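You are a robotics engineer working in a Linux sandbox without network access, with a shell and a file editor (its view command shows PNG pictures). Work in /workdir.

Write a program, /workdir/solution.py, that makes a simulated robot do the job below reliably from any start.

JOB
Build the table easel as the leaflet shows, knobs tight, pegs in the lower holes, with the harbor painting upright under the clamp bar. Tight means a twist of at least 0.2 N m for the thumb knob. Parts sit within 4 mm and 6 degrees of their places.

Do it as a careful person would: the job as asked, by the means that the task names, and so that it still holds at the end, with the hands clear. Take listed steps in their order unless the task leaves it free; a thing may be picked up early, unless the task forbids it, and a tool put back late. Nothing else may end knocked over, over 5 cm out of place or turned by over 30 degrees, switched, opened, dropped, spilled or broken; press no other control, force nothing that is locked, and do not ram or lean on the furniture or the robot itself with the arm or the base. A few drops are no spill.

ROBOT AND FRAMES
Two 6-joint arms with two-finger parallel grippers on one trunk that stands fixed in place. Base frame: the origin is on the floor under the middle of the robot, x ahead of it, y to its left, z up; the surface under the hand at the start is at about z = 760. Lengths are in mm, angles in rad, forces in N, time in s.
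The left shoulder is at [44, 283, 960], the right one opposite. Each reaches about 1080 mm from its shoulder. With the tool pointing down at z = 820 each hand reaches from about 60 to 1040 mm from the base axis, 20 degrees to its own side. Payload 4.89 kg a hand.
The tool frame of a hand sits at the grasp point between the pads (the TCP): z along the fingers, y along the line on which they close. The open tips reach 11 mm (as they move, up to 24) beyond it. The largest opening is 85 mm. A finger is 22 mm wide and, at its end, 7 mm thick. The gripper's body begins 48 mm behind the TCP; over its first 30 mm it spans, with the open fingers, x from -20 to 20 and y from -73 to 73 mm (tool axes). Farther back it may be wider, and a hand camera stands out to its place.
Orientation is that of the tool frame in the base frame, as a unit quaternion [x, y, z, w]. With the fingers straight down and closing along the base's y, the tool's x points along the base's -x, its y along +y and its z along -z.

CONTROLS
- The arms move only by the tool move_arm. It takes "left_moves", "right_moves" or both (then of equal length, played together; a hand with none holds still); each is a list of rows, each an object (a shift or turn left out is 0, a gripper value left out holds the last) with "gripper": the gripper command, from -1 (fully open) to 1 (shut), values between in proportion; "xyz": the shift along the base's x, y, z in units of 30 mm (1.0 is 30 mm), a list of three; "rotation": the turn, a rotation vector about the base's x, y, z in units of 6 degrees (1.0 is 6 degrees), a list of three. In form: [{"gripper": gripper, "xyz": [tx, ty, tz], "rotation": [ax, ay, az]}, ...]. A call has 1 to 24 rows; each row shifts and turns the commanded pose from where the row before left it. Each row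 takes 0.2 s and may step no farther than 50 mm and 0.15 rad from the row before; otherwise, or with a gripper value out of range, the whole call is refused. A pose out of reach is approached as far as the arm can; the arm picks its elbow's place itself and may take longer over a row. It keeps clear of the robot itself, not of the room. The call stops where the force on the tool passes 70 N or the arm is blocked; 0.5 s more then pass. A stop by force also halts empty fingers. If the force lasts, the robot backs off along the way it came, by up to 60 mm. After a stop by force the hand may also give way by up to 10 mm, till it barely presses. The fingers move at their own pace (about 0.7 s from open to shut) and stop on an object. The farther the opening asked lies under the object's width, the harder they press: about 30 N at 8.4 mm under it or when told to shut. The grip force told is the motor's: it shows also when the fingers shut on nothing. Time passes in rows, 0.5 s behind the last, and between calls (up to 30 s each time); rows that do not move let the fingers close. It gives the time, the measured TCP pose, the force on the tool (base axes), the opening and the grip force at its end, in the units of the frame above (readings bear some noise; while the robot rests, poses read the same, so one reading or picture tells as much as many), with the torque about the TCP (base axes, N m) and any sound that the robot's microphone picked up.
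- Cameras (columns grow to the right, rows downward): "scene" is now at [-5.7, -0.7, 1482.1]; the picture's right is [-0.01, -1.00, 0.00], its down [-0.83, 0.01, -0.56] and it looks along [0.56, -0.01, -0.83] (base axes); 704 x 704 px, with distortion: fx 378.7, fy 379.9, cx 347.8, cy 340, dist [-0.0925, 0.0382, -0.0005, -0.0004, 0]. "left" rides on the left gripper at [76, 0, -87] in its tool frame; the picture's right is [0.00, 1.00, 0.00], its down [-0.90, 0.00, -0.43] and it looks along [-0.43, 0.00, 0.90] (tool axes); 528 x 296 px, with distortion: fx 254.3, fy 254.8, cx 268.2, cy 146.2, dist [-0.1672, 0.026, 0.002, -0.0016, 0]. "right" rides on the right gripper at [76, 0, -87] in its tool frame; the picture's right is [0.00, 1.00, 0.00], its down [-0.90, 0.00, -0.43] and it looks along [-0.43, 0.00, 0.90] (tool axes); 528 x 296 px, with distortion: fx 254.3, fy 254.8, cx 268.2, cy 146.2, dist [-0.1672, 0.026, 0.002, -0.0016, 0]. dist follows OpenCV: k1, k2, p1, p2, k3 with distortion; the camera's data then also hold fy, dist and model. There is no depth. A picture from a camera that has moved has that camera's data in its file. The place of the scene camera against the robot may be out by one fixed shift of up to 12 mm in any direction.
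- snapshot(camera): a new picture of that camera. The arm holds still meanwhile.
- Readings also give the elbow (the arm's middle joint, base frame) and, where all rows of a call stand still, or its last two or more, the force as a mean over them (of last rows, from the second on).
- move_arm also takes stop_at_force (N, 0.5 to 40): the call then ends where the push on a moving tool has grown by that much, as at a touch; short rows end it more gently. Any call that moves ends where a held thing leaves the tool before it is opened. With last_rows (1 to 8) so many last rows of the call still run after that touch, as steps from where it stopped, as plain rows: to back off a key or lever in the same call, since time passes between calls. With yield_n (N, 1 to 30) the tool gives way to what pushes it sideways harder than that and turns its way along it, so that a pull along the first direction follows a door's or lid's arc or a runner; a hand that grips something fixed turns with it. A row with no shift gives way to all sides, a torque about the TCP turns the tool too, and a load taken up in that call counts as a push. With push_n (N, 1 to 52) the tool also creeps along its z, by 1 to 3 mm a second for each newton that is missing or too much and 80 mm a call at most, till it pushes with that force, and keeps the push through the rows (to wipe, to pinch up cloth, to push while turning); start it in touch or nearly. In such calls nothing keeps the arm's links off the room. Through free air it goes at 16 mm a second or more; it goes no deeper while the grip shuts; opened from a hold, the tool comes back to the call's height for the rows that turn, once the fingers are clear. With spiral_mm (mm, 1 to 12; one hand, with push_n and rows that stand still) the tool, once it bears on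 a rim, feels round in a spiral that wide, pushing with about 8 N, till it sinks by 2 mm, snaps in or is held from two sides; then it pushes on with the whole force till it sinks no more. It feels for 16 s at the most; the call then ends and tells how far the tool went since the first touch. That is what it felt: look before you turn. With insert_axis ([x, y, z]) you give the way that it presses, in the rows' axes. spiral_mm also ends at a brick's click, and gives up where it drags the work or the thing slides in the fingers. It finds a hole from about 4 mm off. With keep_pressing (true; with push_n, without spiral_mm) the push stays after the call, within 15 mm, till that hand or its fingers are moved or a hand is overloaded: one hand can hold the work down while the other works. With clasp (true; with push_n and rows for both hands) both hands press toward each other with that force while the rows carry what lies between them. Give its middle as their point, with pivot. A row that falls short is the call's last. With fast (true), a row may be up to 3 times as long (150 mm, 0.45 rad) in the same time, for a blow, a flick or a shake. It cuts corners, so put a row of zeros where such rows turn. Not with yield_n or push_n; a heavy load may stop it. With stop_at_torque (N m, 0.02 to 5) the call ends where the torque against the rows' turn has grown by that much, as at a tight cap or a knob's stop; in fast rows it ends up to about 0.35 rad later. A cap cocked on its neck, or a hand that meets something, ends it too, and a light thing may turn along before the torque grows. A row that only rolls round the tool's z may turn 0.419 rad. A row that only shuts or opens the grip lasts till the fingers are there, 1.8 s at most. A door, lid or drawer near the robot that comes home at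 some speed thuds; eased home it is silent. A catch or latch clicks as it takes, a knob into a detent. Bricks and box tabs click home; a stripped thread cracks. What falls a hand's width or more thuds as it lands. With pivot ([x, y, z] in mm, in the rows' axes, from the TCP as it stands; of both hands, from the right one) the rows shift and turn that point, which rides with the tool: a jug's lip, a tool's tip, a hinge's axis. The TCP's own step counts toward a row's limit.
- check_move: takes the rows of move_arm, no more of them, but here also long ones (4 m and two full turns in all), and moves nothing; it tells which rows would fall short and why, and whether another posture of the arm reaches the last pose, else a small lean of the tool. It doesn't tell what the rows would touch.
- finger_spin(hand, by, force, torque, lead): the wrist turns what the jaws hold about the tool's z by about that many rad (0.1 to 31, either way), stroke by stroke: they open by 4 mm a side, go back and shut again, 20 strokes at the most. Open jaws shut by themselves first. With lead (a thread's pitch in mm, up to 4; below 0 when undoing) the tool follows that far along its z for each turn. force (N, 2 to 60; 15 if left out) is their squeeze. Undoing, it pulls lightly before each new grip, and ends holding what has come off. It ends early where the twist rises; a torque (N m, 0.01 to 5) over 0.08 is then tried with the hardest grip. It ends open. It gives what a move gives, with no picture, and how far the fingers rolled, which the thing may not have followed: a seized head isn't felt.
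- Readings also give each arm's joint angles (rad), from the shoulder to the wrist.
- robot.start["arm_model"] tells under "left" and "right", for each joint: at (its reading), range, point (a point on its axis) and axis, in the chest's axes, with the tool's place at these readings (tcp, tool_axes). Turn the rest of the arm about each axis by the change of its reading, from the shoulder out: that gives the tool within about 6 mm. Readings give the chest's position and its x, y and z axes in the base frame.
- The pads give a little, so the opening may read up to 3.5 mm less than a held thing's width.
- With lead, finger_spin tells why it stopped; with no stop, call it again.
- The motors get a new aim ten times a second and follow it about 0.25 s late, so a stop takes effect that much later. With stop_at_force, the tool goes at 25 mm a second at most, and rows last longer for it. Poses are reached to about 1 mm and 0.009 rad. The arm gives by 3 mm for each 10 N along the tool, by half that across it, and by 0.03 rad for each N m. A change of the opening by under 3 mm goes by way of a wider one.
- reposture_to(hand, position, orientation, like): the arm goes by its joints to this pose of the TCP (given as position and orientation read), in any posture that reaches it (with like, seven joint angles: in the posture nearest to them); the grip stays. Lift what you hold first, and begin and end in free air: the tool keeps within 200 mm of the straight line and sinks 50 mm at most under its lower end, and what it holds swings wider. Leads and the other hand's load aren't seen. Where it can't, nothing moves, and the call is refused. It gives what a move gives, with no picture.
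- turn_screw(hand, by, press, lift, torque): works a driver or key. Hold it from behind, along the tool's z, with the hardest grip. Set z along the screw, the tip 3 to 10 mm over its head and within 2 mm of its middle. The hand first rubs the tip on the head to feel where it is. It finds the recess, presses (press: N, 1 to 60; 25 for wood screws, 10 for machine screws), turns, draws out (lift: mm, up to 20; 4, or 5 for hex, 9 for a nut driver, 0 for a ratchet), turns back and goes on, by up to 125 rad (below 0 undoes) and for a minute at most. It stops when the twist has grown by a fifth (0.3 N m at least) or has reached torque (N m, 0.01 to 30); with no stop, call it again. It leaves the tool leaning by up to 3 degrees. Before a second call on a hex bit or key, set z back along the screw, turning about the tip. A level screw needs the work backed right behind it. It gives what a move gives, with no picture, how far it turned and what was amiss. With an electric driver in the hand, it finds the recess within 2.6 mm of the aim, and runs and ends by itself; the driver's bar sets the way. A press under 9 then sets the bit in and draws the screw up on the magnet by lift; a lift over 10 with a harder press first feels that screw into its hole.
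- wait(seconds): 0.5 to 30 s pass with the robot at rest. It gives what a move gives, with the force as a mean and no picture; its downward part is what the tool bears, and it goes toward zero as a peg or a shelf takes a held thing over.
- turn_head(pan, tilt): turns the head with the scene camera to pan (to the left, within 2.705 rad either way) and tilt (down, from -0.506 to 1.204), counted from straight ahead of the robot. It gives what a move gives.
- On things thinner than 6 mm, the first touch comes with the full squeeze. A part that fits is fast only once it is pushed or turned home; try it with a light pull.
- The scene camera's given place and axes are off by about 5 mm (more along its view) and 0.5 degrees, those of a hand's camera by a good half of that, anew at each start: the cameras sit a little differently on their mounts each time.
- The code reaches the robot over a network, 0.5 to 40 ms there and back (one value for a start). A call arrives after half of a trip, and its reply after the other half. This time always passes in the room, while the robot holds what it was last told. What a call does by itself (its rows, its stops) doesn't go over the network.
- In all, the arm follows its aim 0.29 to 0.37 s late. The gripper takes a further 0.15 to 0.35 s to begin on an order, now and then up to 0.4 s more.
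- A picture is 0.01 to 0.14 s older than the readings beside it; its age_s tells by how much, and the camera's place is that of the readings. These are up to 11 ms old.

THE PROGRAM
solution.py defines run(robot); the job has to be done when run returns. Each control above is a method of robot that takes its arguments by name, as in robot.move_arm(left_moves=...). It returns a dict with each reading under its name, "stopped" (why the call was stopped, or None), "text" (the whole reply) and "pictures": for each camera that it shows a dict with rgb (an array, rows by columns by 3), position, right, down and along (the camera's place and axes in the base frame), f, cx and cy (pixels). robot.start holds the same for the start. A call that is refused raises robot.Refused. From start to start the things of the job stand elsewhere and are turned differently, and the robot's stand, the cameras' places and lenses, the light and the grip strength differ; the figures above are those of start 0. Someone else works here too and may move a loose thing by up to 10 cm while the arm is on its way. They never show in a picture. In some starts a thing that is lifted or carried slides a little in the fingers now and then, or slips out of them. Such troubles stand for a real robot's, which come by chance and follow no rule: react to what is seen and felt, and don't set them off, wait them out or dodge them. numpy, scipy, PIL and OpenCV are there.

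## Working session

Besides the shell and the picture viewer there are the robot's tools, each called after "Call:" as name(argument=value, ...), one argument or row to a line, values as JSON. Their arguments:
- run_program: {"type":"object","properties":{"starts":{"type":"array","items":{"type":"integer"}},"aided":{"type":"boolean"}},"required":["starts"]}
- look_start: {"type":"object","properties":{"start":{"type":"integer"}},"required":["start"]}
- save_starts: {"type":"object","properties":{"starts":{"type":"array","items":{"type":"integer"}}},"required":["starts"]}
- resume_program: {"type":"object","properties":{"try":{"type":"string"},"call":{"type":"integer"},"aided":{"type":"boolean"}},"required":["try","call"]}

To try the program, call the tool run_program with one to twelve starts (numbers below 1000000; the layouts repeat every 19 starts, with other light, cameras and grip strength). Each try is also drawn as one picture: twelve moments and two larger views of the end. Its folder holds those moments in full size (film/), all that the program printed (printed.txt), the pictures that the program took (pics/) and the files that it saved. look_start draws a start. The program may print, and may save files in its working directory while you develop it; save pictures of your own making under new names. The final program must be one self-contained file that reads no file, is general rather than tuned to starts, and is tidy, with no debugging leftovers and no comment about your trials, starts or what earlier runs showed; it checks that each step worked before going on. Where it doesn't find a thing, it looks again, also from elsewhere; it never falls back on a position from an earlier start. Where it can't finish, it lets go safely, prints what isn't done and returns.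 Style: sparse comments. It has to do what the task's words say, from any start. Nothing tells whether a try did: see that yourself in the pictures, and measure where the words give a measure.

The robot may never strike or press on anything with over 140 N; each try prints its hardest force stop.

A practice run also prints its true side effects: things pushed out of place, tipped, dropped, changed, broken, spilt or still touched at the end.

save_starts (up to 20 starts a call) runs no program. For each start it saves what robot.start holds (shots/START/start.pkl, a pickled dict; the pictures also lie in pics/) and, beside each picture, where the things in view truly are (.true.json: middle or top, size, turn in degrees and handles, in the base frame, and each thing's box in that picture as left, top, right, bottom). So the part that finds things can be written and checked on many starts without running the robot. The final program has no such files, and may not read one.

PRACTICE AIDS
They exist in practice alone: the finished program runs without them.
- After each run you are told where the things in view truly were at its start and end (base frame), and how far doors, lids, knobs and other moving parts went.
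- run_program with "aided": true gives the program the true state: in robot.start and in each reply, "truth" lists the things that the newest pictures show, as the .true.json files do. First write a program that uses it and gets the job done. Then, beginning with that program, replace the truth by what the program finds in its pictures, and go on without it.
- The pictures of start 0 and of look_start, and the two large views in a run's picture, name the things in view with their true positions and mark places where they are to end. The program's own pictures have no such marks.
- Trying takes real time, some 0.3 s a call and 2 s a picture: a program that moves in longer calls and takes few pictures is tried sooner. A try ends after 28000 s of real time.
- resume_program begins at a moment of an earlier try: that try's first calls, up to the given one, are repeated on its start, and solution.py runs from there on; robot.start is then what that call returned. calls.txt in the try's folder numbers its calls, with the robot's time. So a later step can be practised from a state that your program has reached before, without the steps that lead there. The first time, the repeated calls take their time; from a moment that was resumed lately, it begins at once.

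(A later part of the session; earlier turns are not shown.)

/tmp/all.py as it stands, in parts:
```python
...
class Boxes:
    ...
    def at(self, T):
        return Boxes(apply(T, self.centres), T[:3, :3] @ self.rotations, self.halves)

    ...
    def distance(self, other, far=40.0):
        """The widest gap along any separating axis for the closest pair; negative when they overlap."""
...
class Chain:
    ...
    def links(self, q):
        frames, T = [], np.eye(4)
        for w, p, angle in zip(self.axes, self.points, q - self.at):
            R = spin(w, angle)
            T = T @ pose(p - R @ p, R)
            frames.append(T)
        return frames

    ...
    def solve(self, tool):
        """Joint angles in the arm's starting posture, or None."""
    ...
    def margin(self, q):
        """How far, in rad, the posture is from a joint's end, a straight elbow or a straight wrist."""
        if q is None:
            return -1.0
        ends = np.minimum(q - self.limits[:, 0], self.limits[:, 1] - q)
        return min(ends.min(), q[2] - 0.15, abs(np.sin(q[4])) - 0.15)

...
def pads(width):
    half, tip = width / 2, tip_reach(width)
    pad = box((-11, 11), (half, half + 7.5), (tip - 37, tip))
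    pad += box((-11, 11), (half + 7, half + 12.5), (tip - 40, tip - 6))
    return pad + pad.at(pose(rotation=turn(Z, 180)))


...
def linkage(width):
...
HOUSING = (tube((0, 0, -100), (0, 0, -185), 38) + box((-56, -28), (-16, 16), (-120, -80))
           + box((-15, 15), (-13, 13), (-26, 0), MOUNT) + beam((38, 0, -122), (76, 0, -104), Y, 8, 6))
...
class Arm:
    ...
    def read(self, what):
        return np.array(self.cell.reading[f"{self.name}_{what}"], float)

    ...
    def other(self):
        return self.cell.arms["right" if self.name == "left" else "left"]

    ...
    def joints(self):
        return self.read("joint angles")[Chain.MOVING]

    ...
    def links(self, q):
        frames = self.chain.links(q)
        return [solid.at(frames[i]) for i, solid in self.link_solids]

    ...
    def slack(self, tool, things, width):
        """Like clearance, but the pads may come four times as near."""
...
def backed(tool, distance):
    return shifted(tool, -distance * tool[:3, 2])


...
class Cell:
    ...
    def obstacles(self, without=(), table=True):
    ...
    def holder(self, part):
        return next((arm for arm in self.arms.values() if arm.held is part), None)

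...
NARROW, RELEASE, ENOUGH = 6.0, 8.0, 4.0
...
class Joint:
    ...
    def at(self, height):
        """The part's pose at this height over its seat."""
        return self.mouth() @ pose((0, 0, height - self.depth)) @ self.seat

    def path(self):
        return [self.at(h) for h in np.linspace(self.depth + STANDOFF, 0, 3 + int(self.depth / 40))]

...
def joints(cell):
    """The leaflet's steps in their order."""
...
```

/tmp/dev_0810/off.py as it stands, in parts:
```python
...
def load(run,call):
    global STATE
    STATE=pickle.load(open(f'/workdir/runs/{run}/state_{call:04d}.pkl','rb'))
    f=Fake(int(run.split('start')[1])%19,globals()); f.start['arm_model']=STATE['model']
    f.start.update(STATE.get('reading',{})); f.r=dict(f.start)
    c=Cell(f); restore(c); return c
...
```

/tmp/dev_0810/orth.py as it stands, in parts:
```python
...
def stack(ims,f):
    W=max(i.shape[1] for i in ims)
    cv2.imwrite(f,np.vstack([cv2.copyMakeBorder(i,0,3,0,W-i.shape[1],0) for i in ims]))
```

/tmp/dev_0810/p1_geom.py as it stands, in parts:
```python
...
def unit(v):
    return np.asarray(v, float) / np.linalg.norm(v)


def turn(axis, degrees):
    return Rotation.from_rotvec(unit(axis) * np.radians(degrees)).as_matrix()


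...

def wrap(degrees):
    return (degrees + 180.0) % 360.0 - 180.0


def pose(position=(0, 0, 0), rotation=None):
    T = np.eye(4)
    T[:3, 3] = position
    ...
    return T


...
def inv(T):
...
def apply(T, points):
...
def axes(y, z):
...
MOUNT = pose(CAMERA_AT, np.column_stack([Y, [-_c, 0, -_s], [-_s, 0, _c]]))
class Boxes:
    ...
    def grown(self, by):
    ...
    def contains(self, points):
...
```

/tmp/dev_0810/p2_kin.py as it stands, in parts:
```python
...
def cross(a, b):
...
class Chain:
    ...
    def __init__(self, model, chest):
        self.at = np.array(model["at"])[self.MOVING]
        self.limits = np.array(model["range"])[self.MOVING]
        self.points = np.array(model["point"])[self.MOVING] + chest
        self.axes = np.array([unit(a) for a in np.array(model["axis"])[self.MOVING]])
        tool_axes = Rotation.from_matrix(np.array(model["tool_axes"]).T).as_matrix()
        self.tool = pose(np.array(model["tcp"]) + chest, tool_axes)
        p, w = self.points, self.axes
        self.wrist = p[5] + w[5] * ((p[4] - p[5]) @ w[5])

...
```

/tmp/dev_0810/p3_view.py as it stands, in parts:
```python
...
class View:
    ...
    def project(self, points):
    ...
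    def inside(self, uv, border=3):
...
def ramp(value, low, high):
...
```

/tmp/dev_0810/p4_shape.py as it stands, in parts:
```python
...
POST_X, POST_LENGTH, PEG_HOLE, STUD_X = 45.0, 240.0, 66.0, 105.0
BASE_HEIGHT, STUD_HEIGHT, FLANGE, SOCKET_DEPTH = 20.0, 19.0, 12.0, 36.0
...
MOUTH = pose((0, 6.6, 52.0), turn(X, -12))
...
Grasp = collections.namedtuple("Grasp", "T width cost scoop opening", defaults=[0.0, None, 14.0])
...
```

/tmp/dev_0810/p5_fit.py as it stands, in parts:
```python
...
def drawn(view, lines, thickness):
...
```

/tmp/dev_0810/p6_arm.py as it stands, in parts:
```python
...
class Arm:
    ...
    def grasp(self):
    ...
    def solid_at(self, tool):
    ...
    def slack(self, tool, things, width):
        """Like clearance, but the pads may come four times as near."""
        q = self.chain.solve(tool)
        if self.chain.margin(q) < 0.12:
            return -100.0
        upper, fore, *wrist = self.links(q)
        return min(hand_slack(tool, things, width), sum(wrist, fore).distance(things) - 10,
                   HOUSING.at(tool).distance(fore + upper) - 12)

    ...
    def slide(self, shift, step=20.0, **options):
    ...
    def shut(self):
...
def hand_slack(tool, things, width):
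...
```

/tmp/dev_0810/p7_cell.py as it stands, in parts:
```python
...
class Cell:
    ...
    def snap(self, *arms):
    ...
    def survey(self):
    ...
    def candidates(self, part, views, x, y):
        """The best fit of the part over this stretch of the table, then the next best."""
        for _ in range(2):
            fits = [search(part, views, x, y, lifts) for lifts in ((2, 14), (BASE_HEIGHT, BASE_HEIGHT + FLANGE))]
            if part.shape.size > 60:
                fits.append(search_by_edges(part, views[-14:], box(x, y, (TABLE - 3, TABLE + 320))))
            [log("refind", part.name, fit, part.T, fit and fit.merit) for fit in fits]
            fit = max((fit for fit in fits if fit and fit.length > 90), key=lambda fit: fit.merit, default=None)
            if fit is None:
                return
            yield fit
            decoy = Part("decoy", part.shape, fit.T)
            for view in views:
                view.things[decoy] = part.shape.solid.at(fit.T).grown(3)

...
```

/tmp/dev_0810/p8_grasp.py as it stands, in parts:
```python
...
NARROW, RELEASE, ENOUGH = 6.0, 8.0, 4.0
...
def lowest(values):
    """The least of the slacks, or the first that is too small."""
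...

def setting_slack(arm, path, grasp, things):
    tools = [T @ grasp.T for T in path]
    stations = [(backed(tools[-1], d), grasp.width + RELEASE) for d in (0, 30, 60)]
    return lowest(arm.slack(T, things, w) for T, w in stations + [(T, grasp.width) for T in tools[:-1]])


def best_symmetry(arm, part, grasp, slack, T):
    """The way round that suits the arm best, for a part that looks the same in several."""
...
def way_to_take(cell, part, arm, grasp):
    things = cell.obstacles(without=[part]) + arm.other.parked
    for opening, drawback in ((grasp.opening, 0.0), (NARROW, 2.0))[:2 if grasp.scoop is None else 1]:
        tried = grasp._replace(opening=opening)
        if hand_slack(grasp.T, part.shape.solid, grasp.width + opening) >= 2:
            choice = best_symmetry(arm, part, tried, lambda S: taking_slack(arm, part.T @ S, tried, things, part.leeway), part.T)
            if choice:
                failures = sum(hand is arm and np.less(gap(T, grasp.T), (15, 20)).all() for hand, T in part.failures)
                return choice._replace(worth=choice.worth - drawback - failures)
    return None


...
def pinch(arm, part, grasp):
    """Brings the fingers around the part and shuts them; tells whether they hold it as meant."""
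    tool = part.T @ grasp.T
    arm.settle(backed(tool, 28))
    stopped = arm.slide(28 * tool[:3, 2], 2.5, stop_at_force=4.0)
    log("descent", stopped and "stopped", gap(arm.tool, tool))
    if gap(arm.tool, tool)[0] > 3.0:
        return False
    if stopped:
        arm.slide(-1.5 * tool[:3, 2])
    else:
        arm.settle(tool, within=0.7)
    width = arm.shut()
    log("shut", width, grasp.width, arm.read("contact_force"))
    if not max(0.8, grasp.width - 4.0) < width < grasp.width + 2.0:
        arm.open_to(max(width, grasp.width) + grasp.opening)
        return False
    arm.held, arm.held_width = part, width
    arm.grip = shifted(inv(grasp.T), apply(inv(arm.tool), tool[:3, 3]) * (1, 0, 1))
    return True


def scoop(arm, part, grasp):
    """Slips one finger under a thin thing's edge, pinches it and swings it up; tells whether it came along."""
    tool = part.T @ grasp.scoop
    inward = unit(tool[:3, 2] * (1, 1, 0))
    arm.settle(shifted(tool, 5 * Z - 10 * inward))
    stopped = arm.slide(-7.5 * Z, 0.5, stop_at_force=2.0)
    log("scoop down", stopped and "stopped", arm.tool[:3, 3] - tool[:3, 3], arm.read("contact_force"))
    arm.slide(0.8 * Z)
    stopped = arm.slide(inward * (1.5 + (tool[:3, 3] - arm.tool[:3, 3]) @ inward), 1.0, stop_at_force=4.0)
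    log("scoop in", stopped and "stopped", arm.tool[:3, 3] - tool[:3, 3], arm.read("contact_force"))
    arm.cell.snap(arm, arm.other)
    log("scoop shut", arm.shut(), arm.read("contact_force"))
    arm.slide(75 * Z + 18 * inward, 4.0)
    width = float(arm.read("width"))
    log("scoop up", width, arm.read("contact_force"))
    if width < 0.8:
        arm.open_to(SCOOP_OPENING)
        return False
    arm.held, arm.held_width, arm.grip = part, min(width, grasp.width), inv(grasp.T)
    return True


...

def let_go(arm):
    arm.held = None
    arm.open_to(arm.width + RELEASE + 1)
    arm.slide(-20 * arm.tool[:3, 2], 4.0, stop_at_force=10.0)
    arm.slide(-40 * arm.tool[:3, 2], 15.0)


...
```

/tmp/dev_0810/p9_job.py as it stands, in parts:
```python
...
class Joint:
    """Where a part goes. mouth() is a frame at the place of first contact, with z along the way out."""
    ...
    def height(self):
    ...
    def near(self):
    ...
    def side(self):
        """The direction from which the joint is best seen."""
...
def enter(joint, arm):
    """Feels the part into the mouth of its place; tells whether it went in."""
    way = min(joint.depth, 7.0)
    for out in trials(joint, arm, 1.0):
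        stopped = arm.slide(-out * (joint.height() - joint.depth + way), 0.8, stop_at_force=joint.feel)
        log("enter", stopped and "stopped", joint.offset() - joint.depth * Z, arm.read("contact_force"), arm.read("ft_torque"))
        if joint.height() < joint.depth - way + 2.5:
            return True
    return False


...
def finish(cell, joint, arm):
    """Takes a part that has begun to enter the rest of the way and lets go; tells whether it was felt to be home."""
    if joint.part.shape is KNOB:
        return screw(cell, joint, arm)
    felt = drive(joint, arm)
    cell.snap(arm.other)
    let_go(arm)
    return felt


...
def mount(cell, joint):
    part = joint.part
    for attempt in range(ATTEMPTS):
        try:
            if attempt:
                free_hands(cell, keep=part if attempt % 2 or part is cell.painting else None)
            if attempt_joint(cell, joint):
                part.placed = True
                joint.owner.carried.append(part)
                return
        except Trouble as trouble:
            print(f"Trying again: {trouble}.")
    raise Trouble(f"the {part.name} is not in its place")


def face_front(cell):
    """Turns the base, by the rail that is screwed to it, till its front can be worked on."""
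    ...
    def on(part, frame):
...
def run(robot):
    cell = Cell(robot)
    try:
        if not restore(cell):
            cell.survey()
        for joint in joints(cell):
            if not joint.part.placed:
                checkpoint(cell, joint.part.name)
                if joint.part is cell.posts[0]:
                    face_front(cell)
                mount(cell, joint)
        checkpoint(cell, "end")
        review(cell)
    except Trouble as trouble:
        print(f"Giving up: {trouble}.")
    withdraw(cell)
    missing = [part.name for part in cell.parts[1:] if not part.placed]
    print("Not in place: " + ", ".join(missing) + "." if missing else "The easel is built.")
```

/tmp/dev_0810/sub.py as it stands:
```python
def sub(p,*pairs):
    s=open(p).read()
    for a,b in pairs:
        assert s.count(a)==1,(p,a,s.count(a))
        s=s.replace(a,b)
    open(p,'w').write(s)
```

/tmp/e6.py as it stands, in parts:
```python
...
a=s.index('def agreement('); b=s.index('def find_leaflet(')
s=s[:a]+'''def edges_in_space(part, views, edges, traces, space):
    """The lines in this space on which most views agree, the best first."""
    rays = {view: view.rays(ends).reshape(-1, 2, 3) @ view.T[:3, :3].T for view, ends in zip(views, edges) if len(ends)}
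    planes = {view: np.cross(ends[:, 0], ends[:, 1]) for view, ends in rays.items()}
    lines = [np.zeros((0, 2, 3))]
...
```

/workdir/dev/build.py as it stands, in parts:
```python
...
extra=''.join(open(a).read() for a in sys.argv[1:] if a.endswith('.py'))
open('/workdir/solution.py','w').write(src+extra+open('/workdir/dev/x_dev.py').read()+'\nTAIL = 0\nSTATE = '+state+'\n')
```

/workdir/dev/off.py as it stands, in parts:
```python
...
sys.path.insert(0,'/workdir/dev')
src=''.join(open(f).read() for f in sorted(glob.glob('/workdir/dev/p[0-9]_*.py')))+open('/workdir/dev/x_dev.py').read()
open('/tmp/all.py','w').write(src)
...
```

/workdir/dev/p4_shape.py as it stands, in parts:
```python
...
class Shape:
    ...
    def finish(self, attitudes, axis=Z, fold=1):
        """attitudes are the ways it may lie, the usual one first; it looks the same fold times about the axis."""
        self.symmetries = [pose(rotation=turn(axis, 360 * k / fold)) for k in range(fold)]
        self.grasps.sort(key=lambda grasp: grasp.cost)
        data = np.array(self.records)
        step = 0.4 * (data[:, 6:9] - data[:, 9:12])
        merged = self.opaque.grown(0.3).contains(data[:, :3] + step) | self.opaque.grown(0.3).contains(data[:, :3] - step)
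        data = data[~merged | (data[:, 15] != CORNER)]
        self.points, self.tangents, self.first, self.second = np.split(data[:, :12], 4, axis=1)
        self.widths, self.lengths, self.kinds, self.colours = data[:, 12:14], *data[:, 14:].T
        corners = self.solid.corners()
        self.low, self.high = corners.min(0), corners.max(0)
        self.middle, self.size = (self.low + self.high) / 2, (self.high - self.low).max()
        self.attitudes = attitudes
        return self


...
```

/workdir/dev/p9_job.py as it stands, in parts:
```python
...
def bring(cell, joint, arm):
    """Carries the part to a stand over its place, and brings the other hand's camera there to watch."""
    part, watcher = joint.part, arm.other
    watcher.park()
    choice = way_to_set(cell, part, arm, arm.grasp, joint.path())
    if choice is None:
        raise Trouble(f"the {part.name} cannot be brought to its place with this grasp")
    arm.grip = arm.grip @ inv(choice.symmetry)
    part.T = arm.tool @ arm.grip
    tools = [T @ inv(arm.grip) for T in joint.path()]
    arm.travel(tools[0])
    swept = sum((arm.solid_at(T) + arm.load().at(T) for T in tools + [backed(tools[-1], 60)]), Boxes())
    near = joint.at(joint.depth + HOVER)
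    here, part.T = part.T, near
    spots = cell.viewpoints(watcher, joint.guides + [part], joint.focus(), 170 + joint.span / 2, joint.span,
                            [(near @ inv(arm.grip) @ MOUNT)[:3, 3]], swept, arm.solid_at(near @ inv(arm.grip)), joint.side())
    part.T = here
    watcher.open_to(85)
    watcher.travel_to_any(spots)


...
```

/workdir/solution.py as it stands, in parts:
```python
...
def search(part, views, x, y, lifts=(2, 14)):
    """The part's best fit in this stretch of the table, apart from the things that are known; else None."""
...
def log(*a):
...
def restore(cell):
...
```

```bash
cd /workdir; grep -B1 "cannot be brought" runs/017_start24/printed.txt | cut -c1-120; cat > /tmp/t1.py <<'EOF'
exec(open('/workdir/dev/off.py').read())
import re
cases=[('018_start38',485),('018_start53',550)]
L=open('/workdir/runs/017_start24/printed.txt').read().split('\n')
i=[k for k,l in enumerate(L) if 'cannot be brought' in l][0]
m=re.match(r'\[(\d+)',L[i+1]); cases.append(('017_start24',int(m.group(1))))
for run,call in cases:
    c=load(run,call); j=[j for j in joints(c) if not j.part.placed][0]; arm=c.holder(j.part)
    things=c.obstacles(without=[j.part])+arm.other.parked; g=arm.grasp
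    res=[]
    for S in j.part.shape.symmetries:
        tools=[T@S@g.T for T in j.path()]
        st=[(backed(tools[-1],d),g.width+RELEASE) for d in (0,30,60)]+[(T,g.width) for T in tools[:-1]]
        res.append((min(arm.slack(T,things,w) for T,w in st),st))
    s,st=max(res,key=lambda r:r[0])
    print(run,j.part.name,round(s,1))
    for T,w in st:
        q=arm.chain.solve(T); up,fo,*wr=arm.links(q)
        print('   pads %.1f link %.1f housing %.1f wrist %.1f self %.1f margin %.2f'%(pads(round(w)).at(T).distance(things,5),linkage(round(w)).at(T).distance(things,20),HOUSING.at(T).distance(things,20),sum(wr,fo).distance(things)-10,HOUSING.at(T).distance(fo+up)-12,arm.chain.margin(q)))
EOF
OMP_NUM_THREADS=1 python /tmp/t1.py
```

```text
[725 1700s] == checkpoint lifted clamp bar
Trying again: the clamp bar cannot be brought to its place with this grasp.
018_start38 peg 3.8
   pads 2.0 link 3.8 housing 20.0 wrist 30.0 self 6.8 margin 0.74
   pads 5.0 link 11.6 housing 20.0 wrist 30.0 self 10.7 margin 0.74
   pads 5.0 link 20.0 housing 20.0 wrist 30.0 self 8.2 margin 0.74
   pads 5.0 link 20.0 housing 20.0 wrist 30.0 self 6.1 margin 0.74
   pads 5.0 link 20.0 housing 20.0 wrist 30.0 self 6.3 margin 0.74
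018_start53 peg 4.0
   pads 2.1 link 4.0 housing 8.1 wrist 19.5 self 28.0 margin 0.43
   pads 5.0 link 11.8 housing 15.3 wrist 30.0 self 28.0 margin 0.43
   pads 5.0 link 19.5 housing 17.0 wrist 30.0 self 28.0 margin 0.42
   pads 5.0 link 20.0 housing 20.0 wrist 30.0 self 28.0 margin 0.47
   pads 5.0 link 20.0 housing 6.7 wrist 30.0 self 28.0 margin 0.45
017_start24 clamp bar -100.0
   pads 5.0 link 12.2 housing 20.0 wrist 30.0 self 28.0 margin 0.63
   pads 5.0 link 20.0 housing 20.0 wrist 30.0 self 28.0 margin 0.54
   pads 5.0 link 20.0 housing 20.0 wrist 30.0 self 28.0 margin 0.42
   pads 5.0 link 20.0 housing 20.0 wrist 30.0 self 28.0 margin 0.12
   pads 5.0 link 20.0 housing 20.0 wrist 30.0 self 28.0 margin 0.35
   pads 5.0 link 20.0 housing 20.0 wrist 30.0 self 28.0 margin 0.51
```

```bash
cd /workdir; grep -B7 -A4 "ease out" runs/018_start56/printed.txt | cut -c1-140; echo; grep -B7 -A4 "ease out" runs/018_start51/printed.txt | cut -c1-140; sed -n '742,746p' runs/018_start56/calls.txt | cut -c1-200
```

```text
[732 1737s] align 0.61 [0.17 0.37 8.52] 0.78
[733 1739s] == checkpoint aligned painting
[735 1743s] enter None [-0.19 -0.92 -7.68] [ 0.   0.1 -0.8] [ 0.   -0.01  0.05]
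[736 1745s] home stopped [-0.19 -0.76 -0.49] [0.  1.4 0.7] [-0.04  0.    0.  ]
[744 1751s] seat painting sup 0.65 weak 0.46 len 1311 d=[ 0.1 -0.6  0.2] r=[-0.1  0.1 -0. ]
[744 1751s] result [ 0.07 -0.3  -0.55] 0.15
[745 1752s] == checkpoint clamp bar
[745 1752s] ease out left -100.00 [-10.   0.   0.]
[756 1784s] track base sup 0.68 weak 0.64 len 843 d=[-0.3 -0.7  0.1] r=[-0. -0.  0.]
[756 1784s] track post sup 0.58 weak 0.50 len 225 d=[-0.6 -1.   0.5] r=[ 0.  -0.1  0. ]
[756 1784s] track post sup 0.67 weak 0.54 len 228 d=[ 0.5 -0.3  0.4] r=[ 0.  -0.1  0. ]
[764 1801s] track clamp bar sup 0.67 weak 0.59 len 1456 d=[-0.2 -0.1 -0.3] r=[-0.   0.2  0. ]

[745 1717s] align 0.80 [-0.09  0.4   8.55] 1.01
[746 1719s] == checkpoint aligned painting
[748 1724s] enter None [ 0.45 -2.31 -7.72] [-0.3  0.  -0.5] [ 0.   -0.02  0.01]
[749 1725s] home stopped [ 0.42 -1.24 -0.17] [-0.3  0.   0.3] [0.02 0.   0.  ]
[757 1732s] seat painting sup 0.61 weak 0.40 len 1320 d=[ 0.2 -0.7 -0.8] r=[-0.4  0.1 -0.2]
[757 1732s] result [ 0.16  0.64 -0.86] 0.43
[758 1733s] == checkpoint clamp bar
[758 1733s] ease out left -100.00 [-7.07 -7.07  0.  ]
[767 1758s] track base sup 0.62 weak 0.59 len 210 d=[ 0.5 -0.4 -0. ] r=[-0.  -0.   0.1]
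[767 1758s] track post sup 0.67 weak 0.64 len 360 d=[-0.5 -0.3 -0.4] r=[-0.   0.  -0.1]
[767 1758s] track post sup 0.76 weak 0.70 len 337 d=[ 0.4 -0.3  0. ] r=[-0.   0.  -0.1]
[775 1777s] track clamp bar sup 0.68 weak 0.66 len 1543 d=[-0.2  0.1 -0. ] r=[-0.4  0.1 -0. ]
742 1751.5 s wait
743 1751.6 s snapshot
744 1751.6 s snapshot
745 1752.9 s wait
746 1754.6 s move_arm
```

```bash
cd /workdir; grep -h SOUND runs/0*/printed.txt | head -3 | cut -c1-200; cat > /tmp/edit2.py <<'EOF'
exec(open('dev/sub.py').read())
sub('dev/p6_arm.py',
('''        if self.chain.margin(q) < 0.12:
            return -100.0
        upper, fore, *wrist = self.links(q)
        return min(hand_slack(tool, things, width), sum(wrist, fore).distance(things) - 10,
''','''        travel = 100 * self.chain.margin(q) - 8
        if travel < 0:
            return -100.0
        upper, fore, *wrist = self.links(q)
        return min(travel, hand_slack(tool, things, width), sum(wrist, fore).distance(things) - 10,
'''),
('''"""Like clearance, but the pads may come four times as near."""''','''"""Like clearance, but the pads may come four times as near, and a joint near its end counts as tight."""'''))
sub('dev/p8_grasp.py',
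('''def setting_slack(arm, path, grasp, things):''','''def setting_slack(arm, path, grasp, things, leeway=0.0):'''),
('''    return lowest(arm.slack(T, things, w) for T, w in stations + [(T, grasp.width) for T in tools[:-1]])''',
 '''    return lowest(arm.slack(T, things, w) + leeway for T, w in stations + [(T, grasp.width) for T in tools[:-1]])'''),
('''    things = cell.obstacles(without=[part]) + arm.other.parked
    return best_symmetry(arm, part, grasp._replace(scoop=None),
                         lambda S: setting_slack(arm, [T @ S for T in path], grasp, things), path[-1])''',
 '''    things, leeway = cell.obstacles(without=[part]) + arm.other.parked, ENOUGH / 2 if arm.held is part else 0.0
    return best_symmetry(arm, part, grasp._replace(scoop=None),
                         lambda S: setting_slack(arm, [T @ S for T in path], grasp, things, leeway), path[-1])'''),
('''    arm.cell.snap(arm, arm.other)
    log("scoop shut", arm.shut(), arm.read("contact_force"))
''','''    arm.shut()
'''),
('''    stopped = arm.slide(-7.5 * Z, 0.5, stop_at_force=2.0)
    log("scoop down", stopped and "stopped", ''','''    arm.slide(-7.5 * Z, 0.5, stop_at_force=2.0)
    log("scoop down", '''),
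('''    stopped = arm.slide(inward * (1.5''','''    arm.slide(inward * (1.5'''),
('''log("scoop in", stopped and "stopped", ''','''log("scoop in", '''))
sub('dev/p7_cell.py',
('''if part.shape.size > 60:
                fits.append''','''if part.shape.size > 60 and views:
                fits.append'''),
('''            [log("refind", part.name, fit, part.T, fit and fit.merit) for fit in fits]
''','''            log([log("refind", part.name, fit, part.T, fit and fit.merit) for fit in fits] and "")
'''))
sub('dev/p9_job.py',
('''        stopped = arm.slide(-out * (joint.height() - joint.depth + way), 0.8, stop_at_force=joint.feel)
        log("enter", stopped and "stopped", ''','''        arm.slide(-out * (joint.height() - joint.depth + way), 0.8, stop_at_force=joint.feel)
        log("enter", '''),
('''    cell.snap(arm.other)
    let_go(arm)''','''    let_go(arm)'''),
('''    except Trouble as trouble:
        print(f"Giving up: {trouble}.")''','''    except Exception as cause:
        print(f"Giving up: {cause}.")'''))
EOF
python /tmp/edit2.py; cat > dev/final.py <<'EOF'
import glob,re,ast,sys
src=''.join(open(f).read() for f in sorted(glob.glob('/workdir/dev/p[0-9]_*.py')))
src=''.join(l for l in src.splitlines(True) if not re.match(r'\s*(log|checkpoint)\(',l))
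old='        if not restore(cell):\n            cell.survey()\n'
assert old in src
src=src.replace(old,'        cell.survey()\n')
old='''        for joint in joints(cell):
            if not joint.part.placed:
                if joint.part is cell.posts[0]:
                    face_front(cell)
                mount(cell, joint)
'''
assert old in src
src=src.replace(old,'''        for joint in joints(cell):
            if joint.part is cell.posts[0]:
                face_front(cell)
            mount(cell, joint)
''')
tree=ast.parse(src)
assert not re.search(r'(?<![\w.])(log|checkpoint|restore|open)\(',src)
loads={n.id for n in ast.walk(tree) if isinstance(n,ast.Name) and isinstance(n.ctx,ast.Load)}|{n.attr for n in ast.walk(tree) if isinstance(n,ast.Attribute) and isinstance(n.ctx,ast.Load)}
for n in ast.walk(tree):
    if isinstance(n,(ast.FunctionDef,ast.ClassDef)) and n.name not in loads and not n.name.startswith('__') and n.name!='run': print('unused def',n.name)
    if isinstance(n,ast.Attribute) and isinstance(n.ctx,ast.Store) and n.attr not in loads: print('unused attr',n.attr)
    if isinstance(n,ast.FunctionDef):
        used={m.id for m in ast.walk(n) if isinstance(m,ast.Name) and isinstance(m.ctx,ast.Load)}
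        made={m.id for m in ast.walk(n) if isinstance(m,ast.Name) and isinstance(m.ctx,ast.Store)}|{a.arg for a in n.args.args}
        if made-used-{'_','self'}: print('unused in',n.name,made-used-{'_','self'})
for n in tree.body:
    if isinstance(n,ast.Assign):
        for m in ast.walk(n):
            if isinstance(m,ast.Name) and isinstance(m.ctx,ast.Store) and m.id not in loads: print('unused global',m.id)
open('/workdir/solution.py','w').write(src)
print(len(src.splitlines()),'lines; longest',max(map(len,src.splitlines())),'; over 120:',sum(len(l)>120 for l in src.splitlines()))
EOF
python dev/final.py; grep -n "#" solution.py | grep -v "# ---"; grep -n "print(" solution.py; awk 'length>120 {print length": "NR}' solution.py | sort -rn | head -50 | tr '\n' ' '
```

```text
[686 1633s] SOUND ['heard: thud']
[712 1714s] SOUND ['heard: thud']
[1022 2359s] SOUND ['heard: thud']
unused def wrap
unused in solids {'w'}
2408 lines; longest 135 ; over 120: 25
1341:# Survey targets (ahead of the leaflet's foot, to the hand's side) with the camera's heading, lean and distance.
2310:            print(f"Trying again: {trouble}.")
2327:            print(f"Trying again: {trouble}.")
2392:            print(f"While withdrawing: {trouble}.")
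2405:        print(f"Giving up: {cause}.")
2408:    print("Not in place: " + ", ".join(missing) + "." if missing else "The easel is built.")
135: 2366 132: 1315 129: 1650 128: 969 128: 1758 128: 1756 127: 1271 127: 1026 126: 1715 126: 1221 125: 810 125: 419 125: 2138 125: 1306 124: 985 123: 2359 123: 1999 122: 585 122: 577 122: 1517 121: 2369 121: 2364 121: 1993 121: 1772 121: 1036 
```

```bash
cd /workdir; awk 'length>120 && $0 !~ /^ *log\(/ {print FILENAME":"FNR": "$0}' dev/p[0-9]_*.py; grep -n "wrap(" dev/*.py | grep -v "^dev/p1" | head -5
```

```text
dev/p3_view.py:122:     "dark": lambda r, b, v: ramp(r, 0.34, 0.26) * ramp(r, -0.2, -0.13) * ramp(v - 2 * np.minimum(b - 0.05, 0), -0.45, -0.75),
dev/p4_shape.py:71:             self.grasps.append(Grasp(T, width, cost + lever / 40 + abs(tilt - tilts[0]) / 30 + (max(depths) - depth) / 3))
dev/p4_shape.py:79:         merged = self.opaque.grown(0.3).contains(data[:, :3] + step) | self.opaque.grown(0.3).contains(data[:, :3] - step)
dev/p5_fit.py:51:     return points, across, pixel, np.clip(at, -reach - 1, reach + 1), strength, role[:, 0], shape.lengths[i] / pixel, telling
dev/p5_fit.py:210:     cv2.polylines(picture, (16 * lines[view.inside(lines, -30).all(1)]).astype(np.int32), False, 255, thickness, cv2.LINE_AA, 4)
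dev/p5_fit.py:226:         known += drawn(view, view.project(apply(thing.T, np.stack([shape.points - step, shape.points + step], 1)[seen])), 3)
dev/p5_fit.py:267:     poses = (pose((start + end) / 2, axes(np.cross(Z, end - start), end - start)) @ turns[:, None] @ anchors).reshape(-1, 4, 4)
dev/p5_fit.py:277:         if len(found) < 5 and all(np.linalg.norm(np.cross(middle - other, unit(end - start))) > 6 for other, _ in found):
dev/p6_arm.py:152:         shifts = (random.uniform([-150, -100, -20], [20, 100, 120]) - random.uniform(0, 110) * end[:3, 2] for _ in range(200))
dev/p6_arm.py:202:             best = max(shifts, key=lambda shift: self.clearance(shifted(self.tool, shift), things, load=load) + 0.2 * shift[2])
dev/p6_arm.py:238:             spots = [apply(self.cell.leaflet.T, (-self.side * aside, -190, up)) for aside in (400, 320) for up in (200, 280)]
dev/p6_arm.py:247:     return min(4 * pads(round(width)).at(tool).distance(things, 5), (linkage(round(width)) + HOUSING).at(tool).distance(things, 20))
dev/p7_cell.py:182:                            + 0.15 * (abs(yaw) > 110 and tilt > 20) + ramp(angle_between(-camera[:3, 2], normal), 58, 100))
dev/p8_grasp.py:50:             choice = best_symmetry(arm, part, tried, lambda S: taking_slack(arm, part.T @ S, tried, things, part.leeway), part.T)
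dev/p8_grasp.py:115:         settings = filter(None, (way_to_set(cell, part, giver.other, grasp, path) for grasp in grasps if grasp.scoop is None))
dev/p8_grasp.py:156:     spots = [(spot, frame, x, y) for frame, x, y in surfaces for spot in apply(frame, level_grid(x, y, 0, 11.0).reshape(-1, 3))]
dev/p8_grasp.py:158:     for (spot, frame, x, y), rotation in itertools.product(sorted(spots, key=lambda s: np.linalg.norm(s[0] - near)), rotations):
dev/p8_grasp.py:172:         rotation = min((turn(Z, yaw) @ attitude @ S[:3, :3] for S in shape.symmetries), key=lambda R: R[2] @ grip[2, :3])
dev/p8_grasp.py:403:         for height, lean, aside, arm, side in itertools.product(heights, leans, (0, 8, -8), cell.arms.values(), (1, -1)):
dev/p8_grasp.py:409:             if head_on and lowest(arm.slack(backed(shifted(tool, share * NUDGE * way), back), things + arm.other.parked, 0)
dev/p9_job.py:85:                             [(near @ inv(arm.grip) @ MOUNT)[:3, 3]], swept, arm.solid_at(near @ inv(arm.grip)), joint.side())
dev/p9_job.py:316:     studs = sorted((vec(side * STUD_X, 0, STUD_HEIGHT) for side in (1, -1)), key=lambda stud: -abs(apply(base.T, stud)[1]))
dev/p9_job.py:321:         steps.append(Joint(post, rail, [rail], on(rail, MOUTH @ pose(side * POST_X * X)), SOCKET_DEPTH, push=13, feel=9))
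dev/p9_job.py:323:         steps.append(Joint(peg, post, [post], functools.partial(peg_hole, cell, post), 24, pose(24 * Z, turn(X, -90)), push=4, play=2))
dev/p9_job.py:326:         Joint(cell.painting, rail, posts, shelf, 8, pose(rotation=turn(X, -15)) @ pose(51 * Z, turn(X, 90)), 90, 2.5, 2),
```

```bash
cd /workdir; cp solution.py /tmp/before.py; cat > /tmp/edit3.py <<'EOF'
exec(open('dev/sub.py').read())
def br(path,*items):
    """break each line at the given place, aligning under the given earlier text"""
    s=open(path).read()
    for head,tail,anchor in items:
        assert s.count(head+' '+tail)==1,(head,tail,s.count(head+' '+tail))
        i=s.index(head+' '+tail); start=s.rfind('\n',0,i)+1
        col=s.index(anchor,start)+len(anchor)-start
        s=s[:i]+head+'\n'+' '*col+s[i+len(head)+1:]
    open(path,'w').write(s)
sub('dev/p3_view.py',('''lambda r, b, v: ramp(r, 0.34, 0.26) * ramp(r, -0.2, -0.13) * ramp(v - 2 * np.minimum(b - 0.05, 0), -0.45, -0.75),''',
'''lambda r, b, v: (ramp(r, 0.34, 0.26) * ramp(r, -0.2, -0.13)
                             * ramp(v - 2 * np.minimum(b - 0.05, 0), -0.45, -0.75)),'''))
sub('dev/p4_shape.py',
('''            self.grasps.append(Grasp(T, width, cost + lever / 40 + abs(tilt - tilts[0]) / 30 + (max(depths) - depth) / 3))''',
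'''            drawback = cost + lever / 40 + abs(tilt - tilts[0]) / 30 + (max(depths) - depth) / 3
            self.grasps.append(Grasp(T, width, drawback))'''),
('''        step = 0.4 * (data[:, 6:9] - data[:, 9:12])
        merged = self.opaque.grown(0.3).contains(data[:, :3] + step) | self.opaque.grown(0.3).contains(data[:, :3] - step)''',
'''        step, body = 0.4 * (data[:, 6:9] - data[:, 9:12]), self.opaque.grown(0.3)
        merged = body.contains(data[:, :3] + step) | body.contains(data[:, :3] - step)'''))
sub('dev/p5_fit.py',
('''    return points, across, pixel, np.clip(at, -reach - 1, reach + 1), strength,''','''    at = np.clip(at, -reach - 1, reach + 1)
    return points, across, pixel, at, strength,'''),
('''    cv2.polylines(picture, (16 * lines[view.inside(lines, -30).all(1)]).astype(np.int32), False''',
'''    lines = (16 * lines[view.inside(lines, -30).all(1)]).astype(np.int32)
    cv2.polylines(picture, lines, False'''),
('''        known += drawn(view, view.project(apply(thing.T, np.stack([shape.points - step, shape.points + step], 1)[seen])), 3)''',
'''        dashes = np.stack([shape.points - step, shape.points + step], 1)[seen]
        known += drawn(view, view.project(apply(thing.T, dashes)), 3)'''),
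('''    poses = (pose((start + end) / 2, axes(np.cross(Z, end - start), end - start)) @ turns[:, None] @ anchors).reshape(-1, 4, 4)''',
'''    line = pose((start + end) / 2, axes(np.cross(Z, end - start), end - start))
    poses = (line @ turns[:, None] @ anchors).reshape(-1, 4, 4)'''),
('''np.cross(middle - other, unit(end - start))) > 6''','''np.cross(middle - other, line[:3, 2])) > 6'''))
br('dev/p6_arm.py',('* end[:3, 2]','for _ in range(200))','shifts = ('),
('best = max(shifts,','key=lambda','best = max('),
('-190, up))','for aside','spots = ['),
('.distance(things, 5),','(linkage(round','return min('))
br('dev/p7_cell.py',('tilt > 20)','+ ramp(angle_between','                           '))
br('dev/p8_grasp.py',('best_symmetry(arm, part, tried,','lambda S','best_symmetry('),
('giver.other, grasp, path)','for grasp in grasps','filter(None, ('),
('for frame, x, y in surfaces','for spot in','spots = ['),
('for S in shape.symmetries),','key=lambda R','rotation = min('),
('(0, 8, -8),','cell.arms.values()','itertools.product('),
('way), back),','things + arm.other.parked, 0)','arm.slack('))
sub('dev/p8_grasp.py',('''    for (spot, frame, x, y), rotation in itertools.product(sorted(spots, key=lambda s: np.linalg.norm(s[0] - near)), rotations):''',
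'''    spots.sort(key=lambda spot: np.linalg.norm(spot[0] - near))
    for (spot, frame, x, y), rotation in itertools.product(spots, rotations):'''))
sub('dev/p9_job.py',('''    here, part.T = part.T, near
''','''    here, part.T, tool = part.T, near, near @ inv(arm.grip)
'''),('''[(near @ inv(arm.grip) @ MOUNT)[:3, 3]], swept, arm.solid_at(near @ inv(arm.grip)), joint.side())''','''[(tool @ MOUNT)[:3, 3]], swept, arm.solid_at(tool), joint.side())'''),
('''        steps.append(Joint(post, rail, [rail], on(rail, MOUTH @ pose(side * POST_X * X)), SOCKET_DEPTH, push=13, feel=9))''',
'''        socket = on(rail, MOUTH @ pose(side * POST_X * X))
        steps.append(Joint(post, rail, [rail], socket, SOCKET_DEPTH, push=13, feel=9))'''),
('''        steps.append(Joint(peg, post, [post], functools.partial(peg_hole, cell, post), 24, pose(24 * Z, turn(X, -90)), push=4, play=2))
''','''        hole = functools.partial(peg_hole, cell, post)
        steps.append(Joint(peg, post, [post], hole, 24, pose(24 * Z, turn(X, -90)), push=4, play=2))
    upright = pose(rotation=turn(X, -15)) @ pose(51 * Z, turn(X, 90))
'''),
('''8, pose(rotation=turn(X, -15)) @ pose(51 * Z, turn(X, 90)), 90, 2.5, 2),''','''8, upright, span=90, push=2.5, play=2),'''))
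br('dev/p9_job.py',('for side in (1, -1)),','key=lambda stud','studs = sorted('))
sub('dev/p1_geom.py',('''def wrap(degrees):
    return (degrees + 180.0) % 360.0 - 180.0


''',''))
sub('dev/p2_kin.py',('''        p, w = self.points, self.axes
        inward =''','''        p = self.points
        inward ='''))
EOF
python /tmp/edit3.py && python dev/final.py && diff /tmp/before.py solution.py | grep "^>" | cut -c1-130; grep -n "wrap" dev/x_dev.py dev/off.py dev/dry.py dev/fake.py
```

```text
2426 lines; longest 120 ; over 120: 0
>         p = self.points
>     "dark": lambda r, b, v: (ramp(r, 0.34, 0.26) * ramp(r, -0.2, -0.13)
>                              * ramp(v - 2 * np.minimum(b - 0.05, 0), -0.45, -0.75)),
>             drawback = cost + lever / 40 + abs(tilt - tilts[0]) / 30 + (max(depths) - depth) / 3
>             self.grasps.append(Grasp(T, width, drawback))
>         step, body = 0.4 * (data[:, 6:9] - data[:, 9:12]), self.opaque.grown(0.3)
>         merged = body.contains(data[:, :3] + step) | body.contains(data[:, :3] - step)
>     at = np.clip(at, -reach - 1, reach + 1)
>     return points, across, pixel, at, strength, role[:, 0], shape.lengths[i] / pixel, telling
>     lines = (16 * lines[view.inside(lines, -30).all(1)]).astype(np.int32)
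>     cv2.polylines(picture, lines, False, 255, thickness, cv2.LINE_AA, 4)
>         dashes = np.stack([shape.points - step, shape.points + step], 1)[seen]
>         known += drawn(view, view.project(apply(thing.T, dashes)), 3)
>     line = pose((start + end) / 2, axes(np.cross(Z, end - start), end - start))
>     poses = (line @ turns[:, None] @ anchors).reshape(-1, 4, 4)
>         if len(found) < 5 and all(np.linalg.norm(np.cross(middle - other, line[:3, 2])) > 6 for other, _ in found):
>         shifts = (random.uniform([-150, -100, -20], [20, 100, 120]) - random.uniform(0, 110) * end[:3, 2]
>                   for _ in range(200))
>             best = max(shifts,
>                        key=lambda shift: self.clearance(shifted(self.tool, shift), things, load=load) + 0.2 * shift[2])
>             spots = [apply(self.cell.leaflet.T, (-self.side * aside, -190, up))
>                      for aside in (400, 320) for up in (200, 280)]
>     return min(4 * pads(round(width)).at(tool).distance(things, 5),
>                (linkage(round(width)) + HOUSING).at(tool).distance(things, 20))
>                            + 0.15 * (abs(yaw) > 110 and tilt > 20)
>                            + ramp(angle_between(-camera[:3, 2], normal), 58, 100))
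>             choice = best_symmetry(arm, part, tried,
>                                    lambda S: taking_slack(arm, part.T @ S, tried, things, part.leeway), part.T)
>         settings = filter(None, (way_to_set(cell, part, giver.other, grasp, path)
>                                  for grasp in grasps if grasp.scoop is None))
>     spots = [(spot, frame, x, y) for frame, x, y in surfaces
>              for spot in apply(frame, level_grid(x, y, 0, 11.0).reshape(-1, 3))]
>     spots.sort(key=lambda spot: np.linalg.norm(spot[0] - near))
>     for (spot, frame, x, y), rotation in itertools.product(spots, rotations):
>         rotation = min((turn(Z, yaw) @ attitude @ S[:3, :3] for S in shape.symmetries),
>                        key=lambda R: R[2] @ grip[2, :3])
>         for height, lean, aside, arm, side in itertools.product(heights, leans, (0, 8, -8),
>                                                                 cell.arms.values(), (1, -1)):
>             if head_on and lowest(arm.slack(backed(shifted(tool, share * NUDGE * way), back),
>                                             things + arm.other.parked, 0)
>     here, part.T, tool = part.T, near, near @ inv(arm.grip)
>                             [(tool @ MOUNT)[:3, 3]], swept, arm.solid_at(tool), joint.side())
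>     studs = sorted((vec(side * STUD_X, 0, STUD_HEIGHT) for side in (1, -1)),
>                    key=lambda stud: -abs(apply(base.T, stud)[1]))
>         socket = on(rail, MOUTH @ pose(side * POST_X * X))
>         steps.append(Joint(post, rail, [rail], socket, SOCKET_DEPTH, push=13, feel=9))
>         hole = functools.partial(peg_hole, cell, post)
>         steps.append(Joint(peg, post, [post], hole, 24, pose(24 * Z, turn(X, -90)), push=4, play=2))
>     upright = pose(rotation=turn(X, -15)) @ pose(51 * Z, turn(X, 90))
>         Joint(cell.painting, rail, posts, shelf, 8, upright, span=90, push=2.5, play=2),
```

```bash
cd /workdir; (OMP_NUM_THREADS=1 timeout 550 python dev/dry.py 0 | tail -3;  OMP_NUM_THREADS=1 timeout 250 python dev/dry.py 5 | tail -3) & (OMP_NUM_THREADS=1 timeout 550 python dev/dry.py 15 | tail -4; OMP_NUM_THREADS=1 timeout 250 python dev/dry.py 14 | tail -4); wait; python dev/final.py; python -c "import solution; print(solution.run)"; rm -rf __pycache__; cp -r dev /tmp/dev_0930; cp solution.py /tmp/final_v1.py; tail -32 solution.py
```

```text
   handover painting [ 614. -241. 1015.]
0 ok rows 3839 calls 338 cpu 102
   set down base [708.  50. 826.]
   handover painting [672. 197. 903.]
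15 ok rows 4196 calls 362 cpu 114
   handover painting [666. 194. 903.]
5 ok rows 3949 calls 344 cpu 104
   handover painting [ 675.  268. 1037.]
   handover clamp bar [ 761. -248.  905.]
14 ok rows 4382 calls 368 cpu 132
2426 lines; longest 120 ; over 120: 0
<function run at 0x7fc330a3f9c0>
    for arm in cell.arms.values():
        arm.other.park()
        views += cell.look(arm, cell.parts[1:], cell.ledge.middle, 300, 200, 1, -cell.rail.T[:3, 1])
    cell.track(cell.base, views, ON_TABLE)
    for part in (*cell.knobs, *cell.pegs, cell.ledge, cell.painting, cell.clamp, cell.top):
        fit = Fit(part, part.T, views, MOUNTED, (4, 2.5))
        part.placed &= fit.length < 50 or fit.support > 0.6 * fit.proof
    cell.painting.placed &= not upside_down(cell.painting.T, views)


def withdraw(cell):
    for step in (functools.partial(free_hands, cell), *(arm.park for arm in cell.arms.values())):
        try:
            step()
        except Trouble as trouble:
            print(f"While withdrawing: {trouble}.")


def run(robot):
    cell = Cell(robot)
    try:
        cell.survey()
        for joint in joints(cell):
            if joint.part is cell.posts[0]:
                face_front(cell)
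            mount(cell, joint)
        review(cell)
    except Exception as cause:
        print(f"Giving up: {cause}.")
    withdraw(cell)
    missing = [part.name for part in cell.parts[1:] if not part.placed]
    print("Not in place: " + ", ".join(missing) + "." if missing else "The easel is built.")
```

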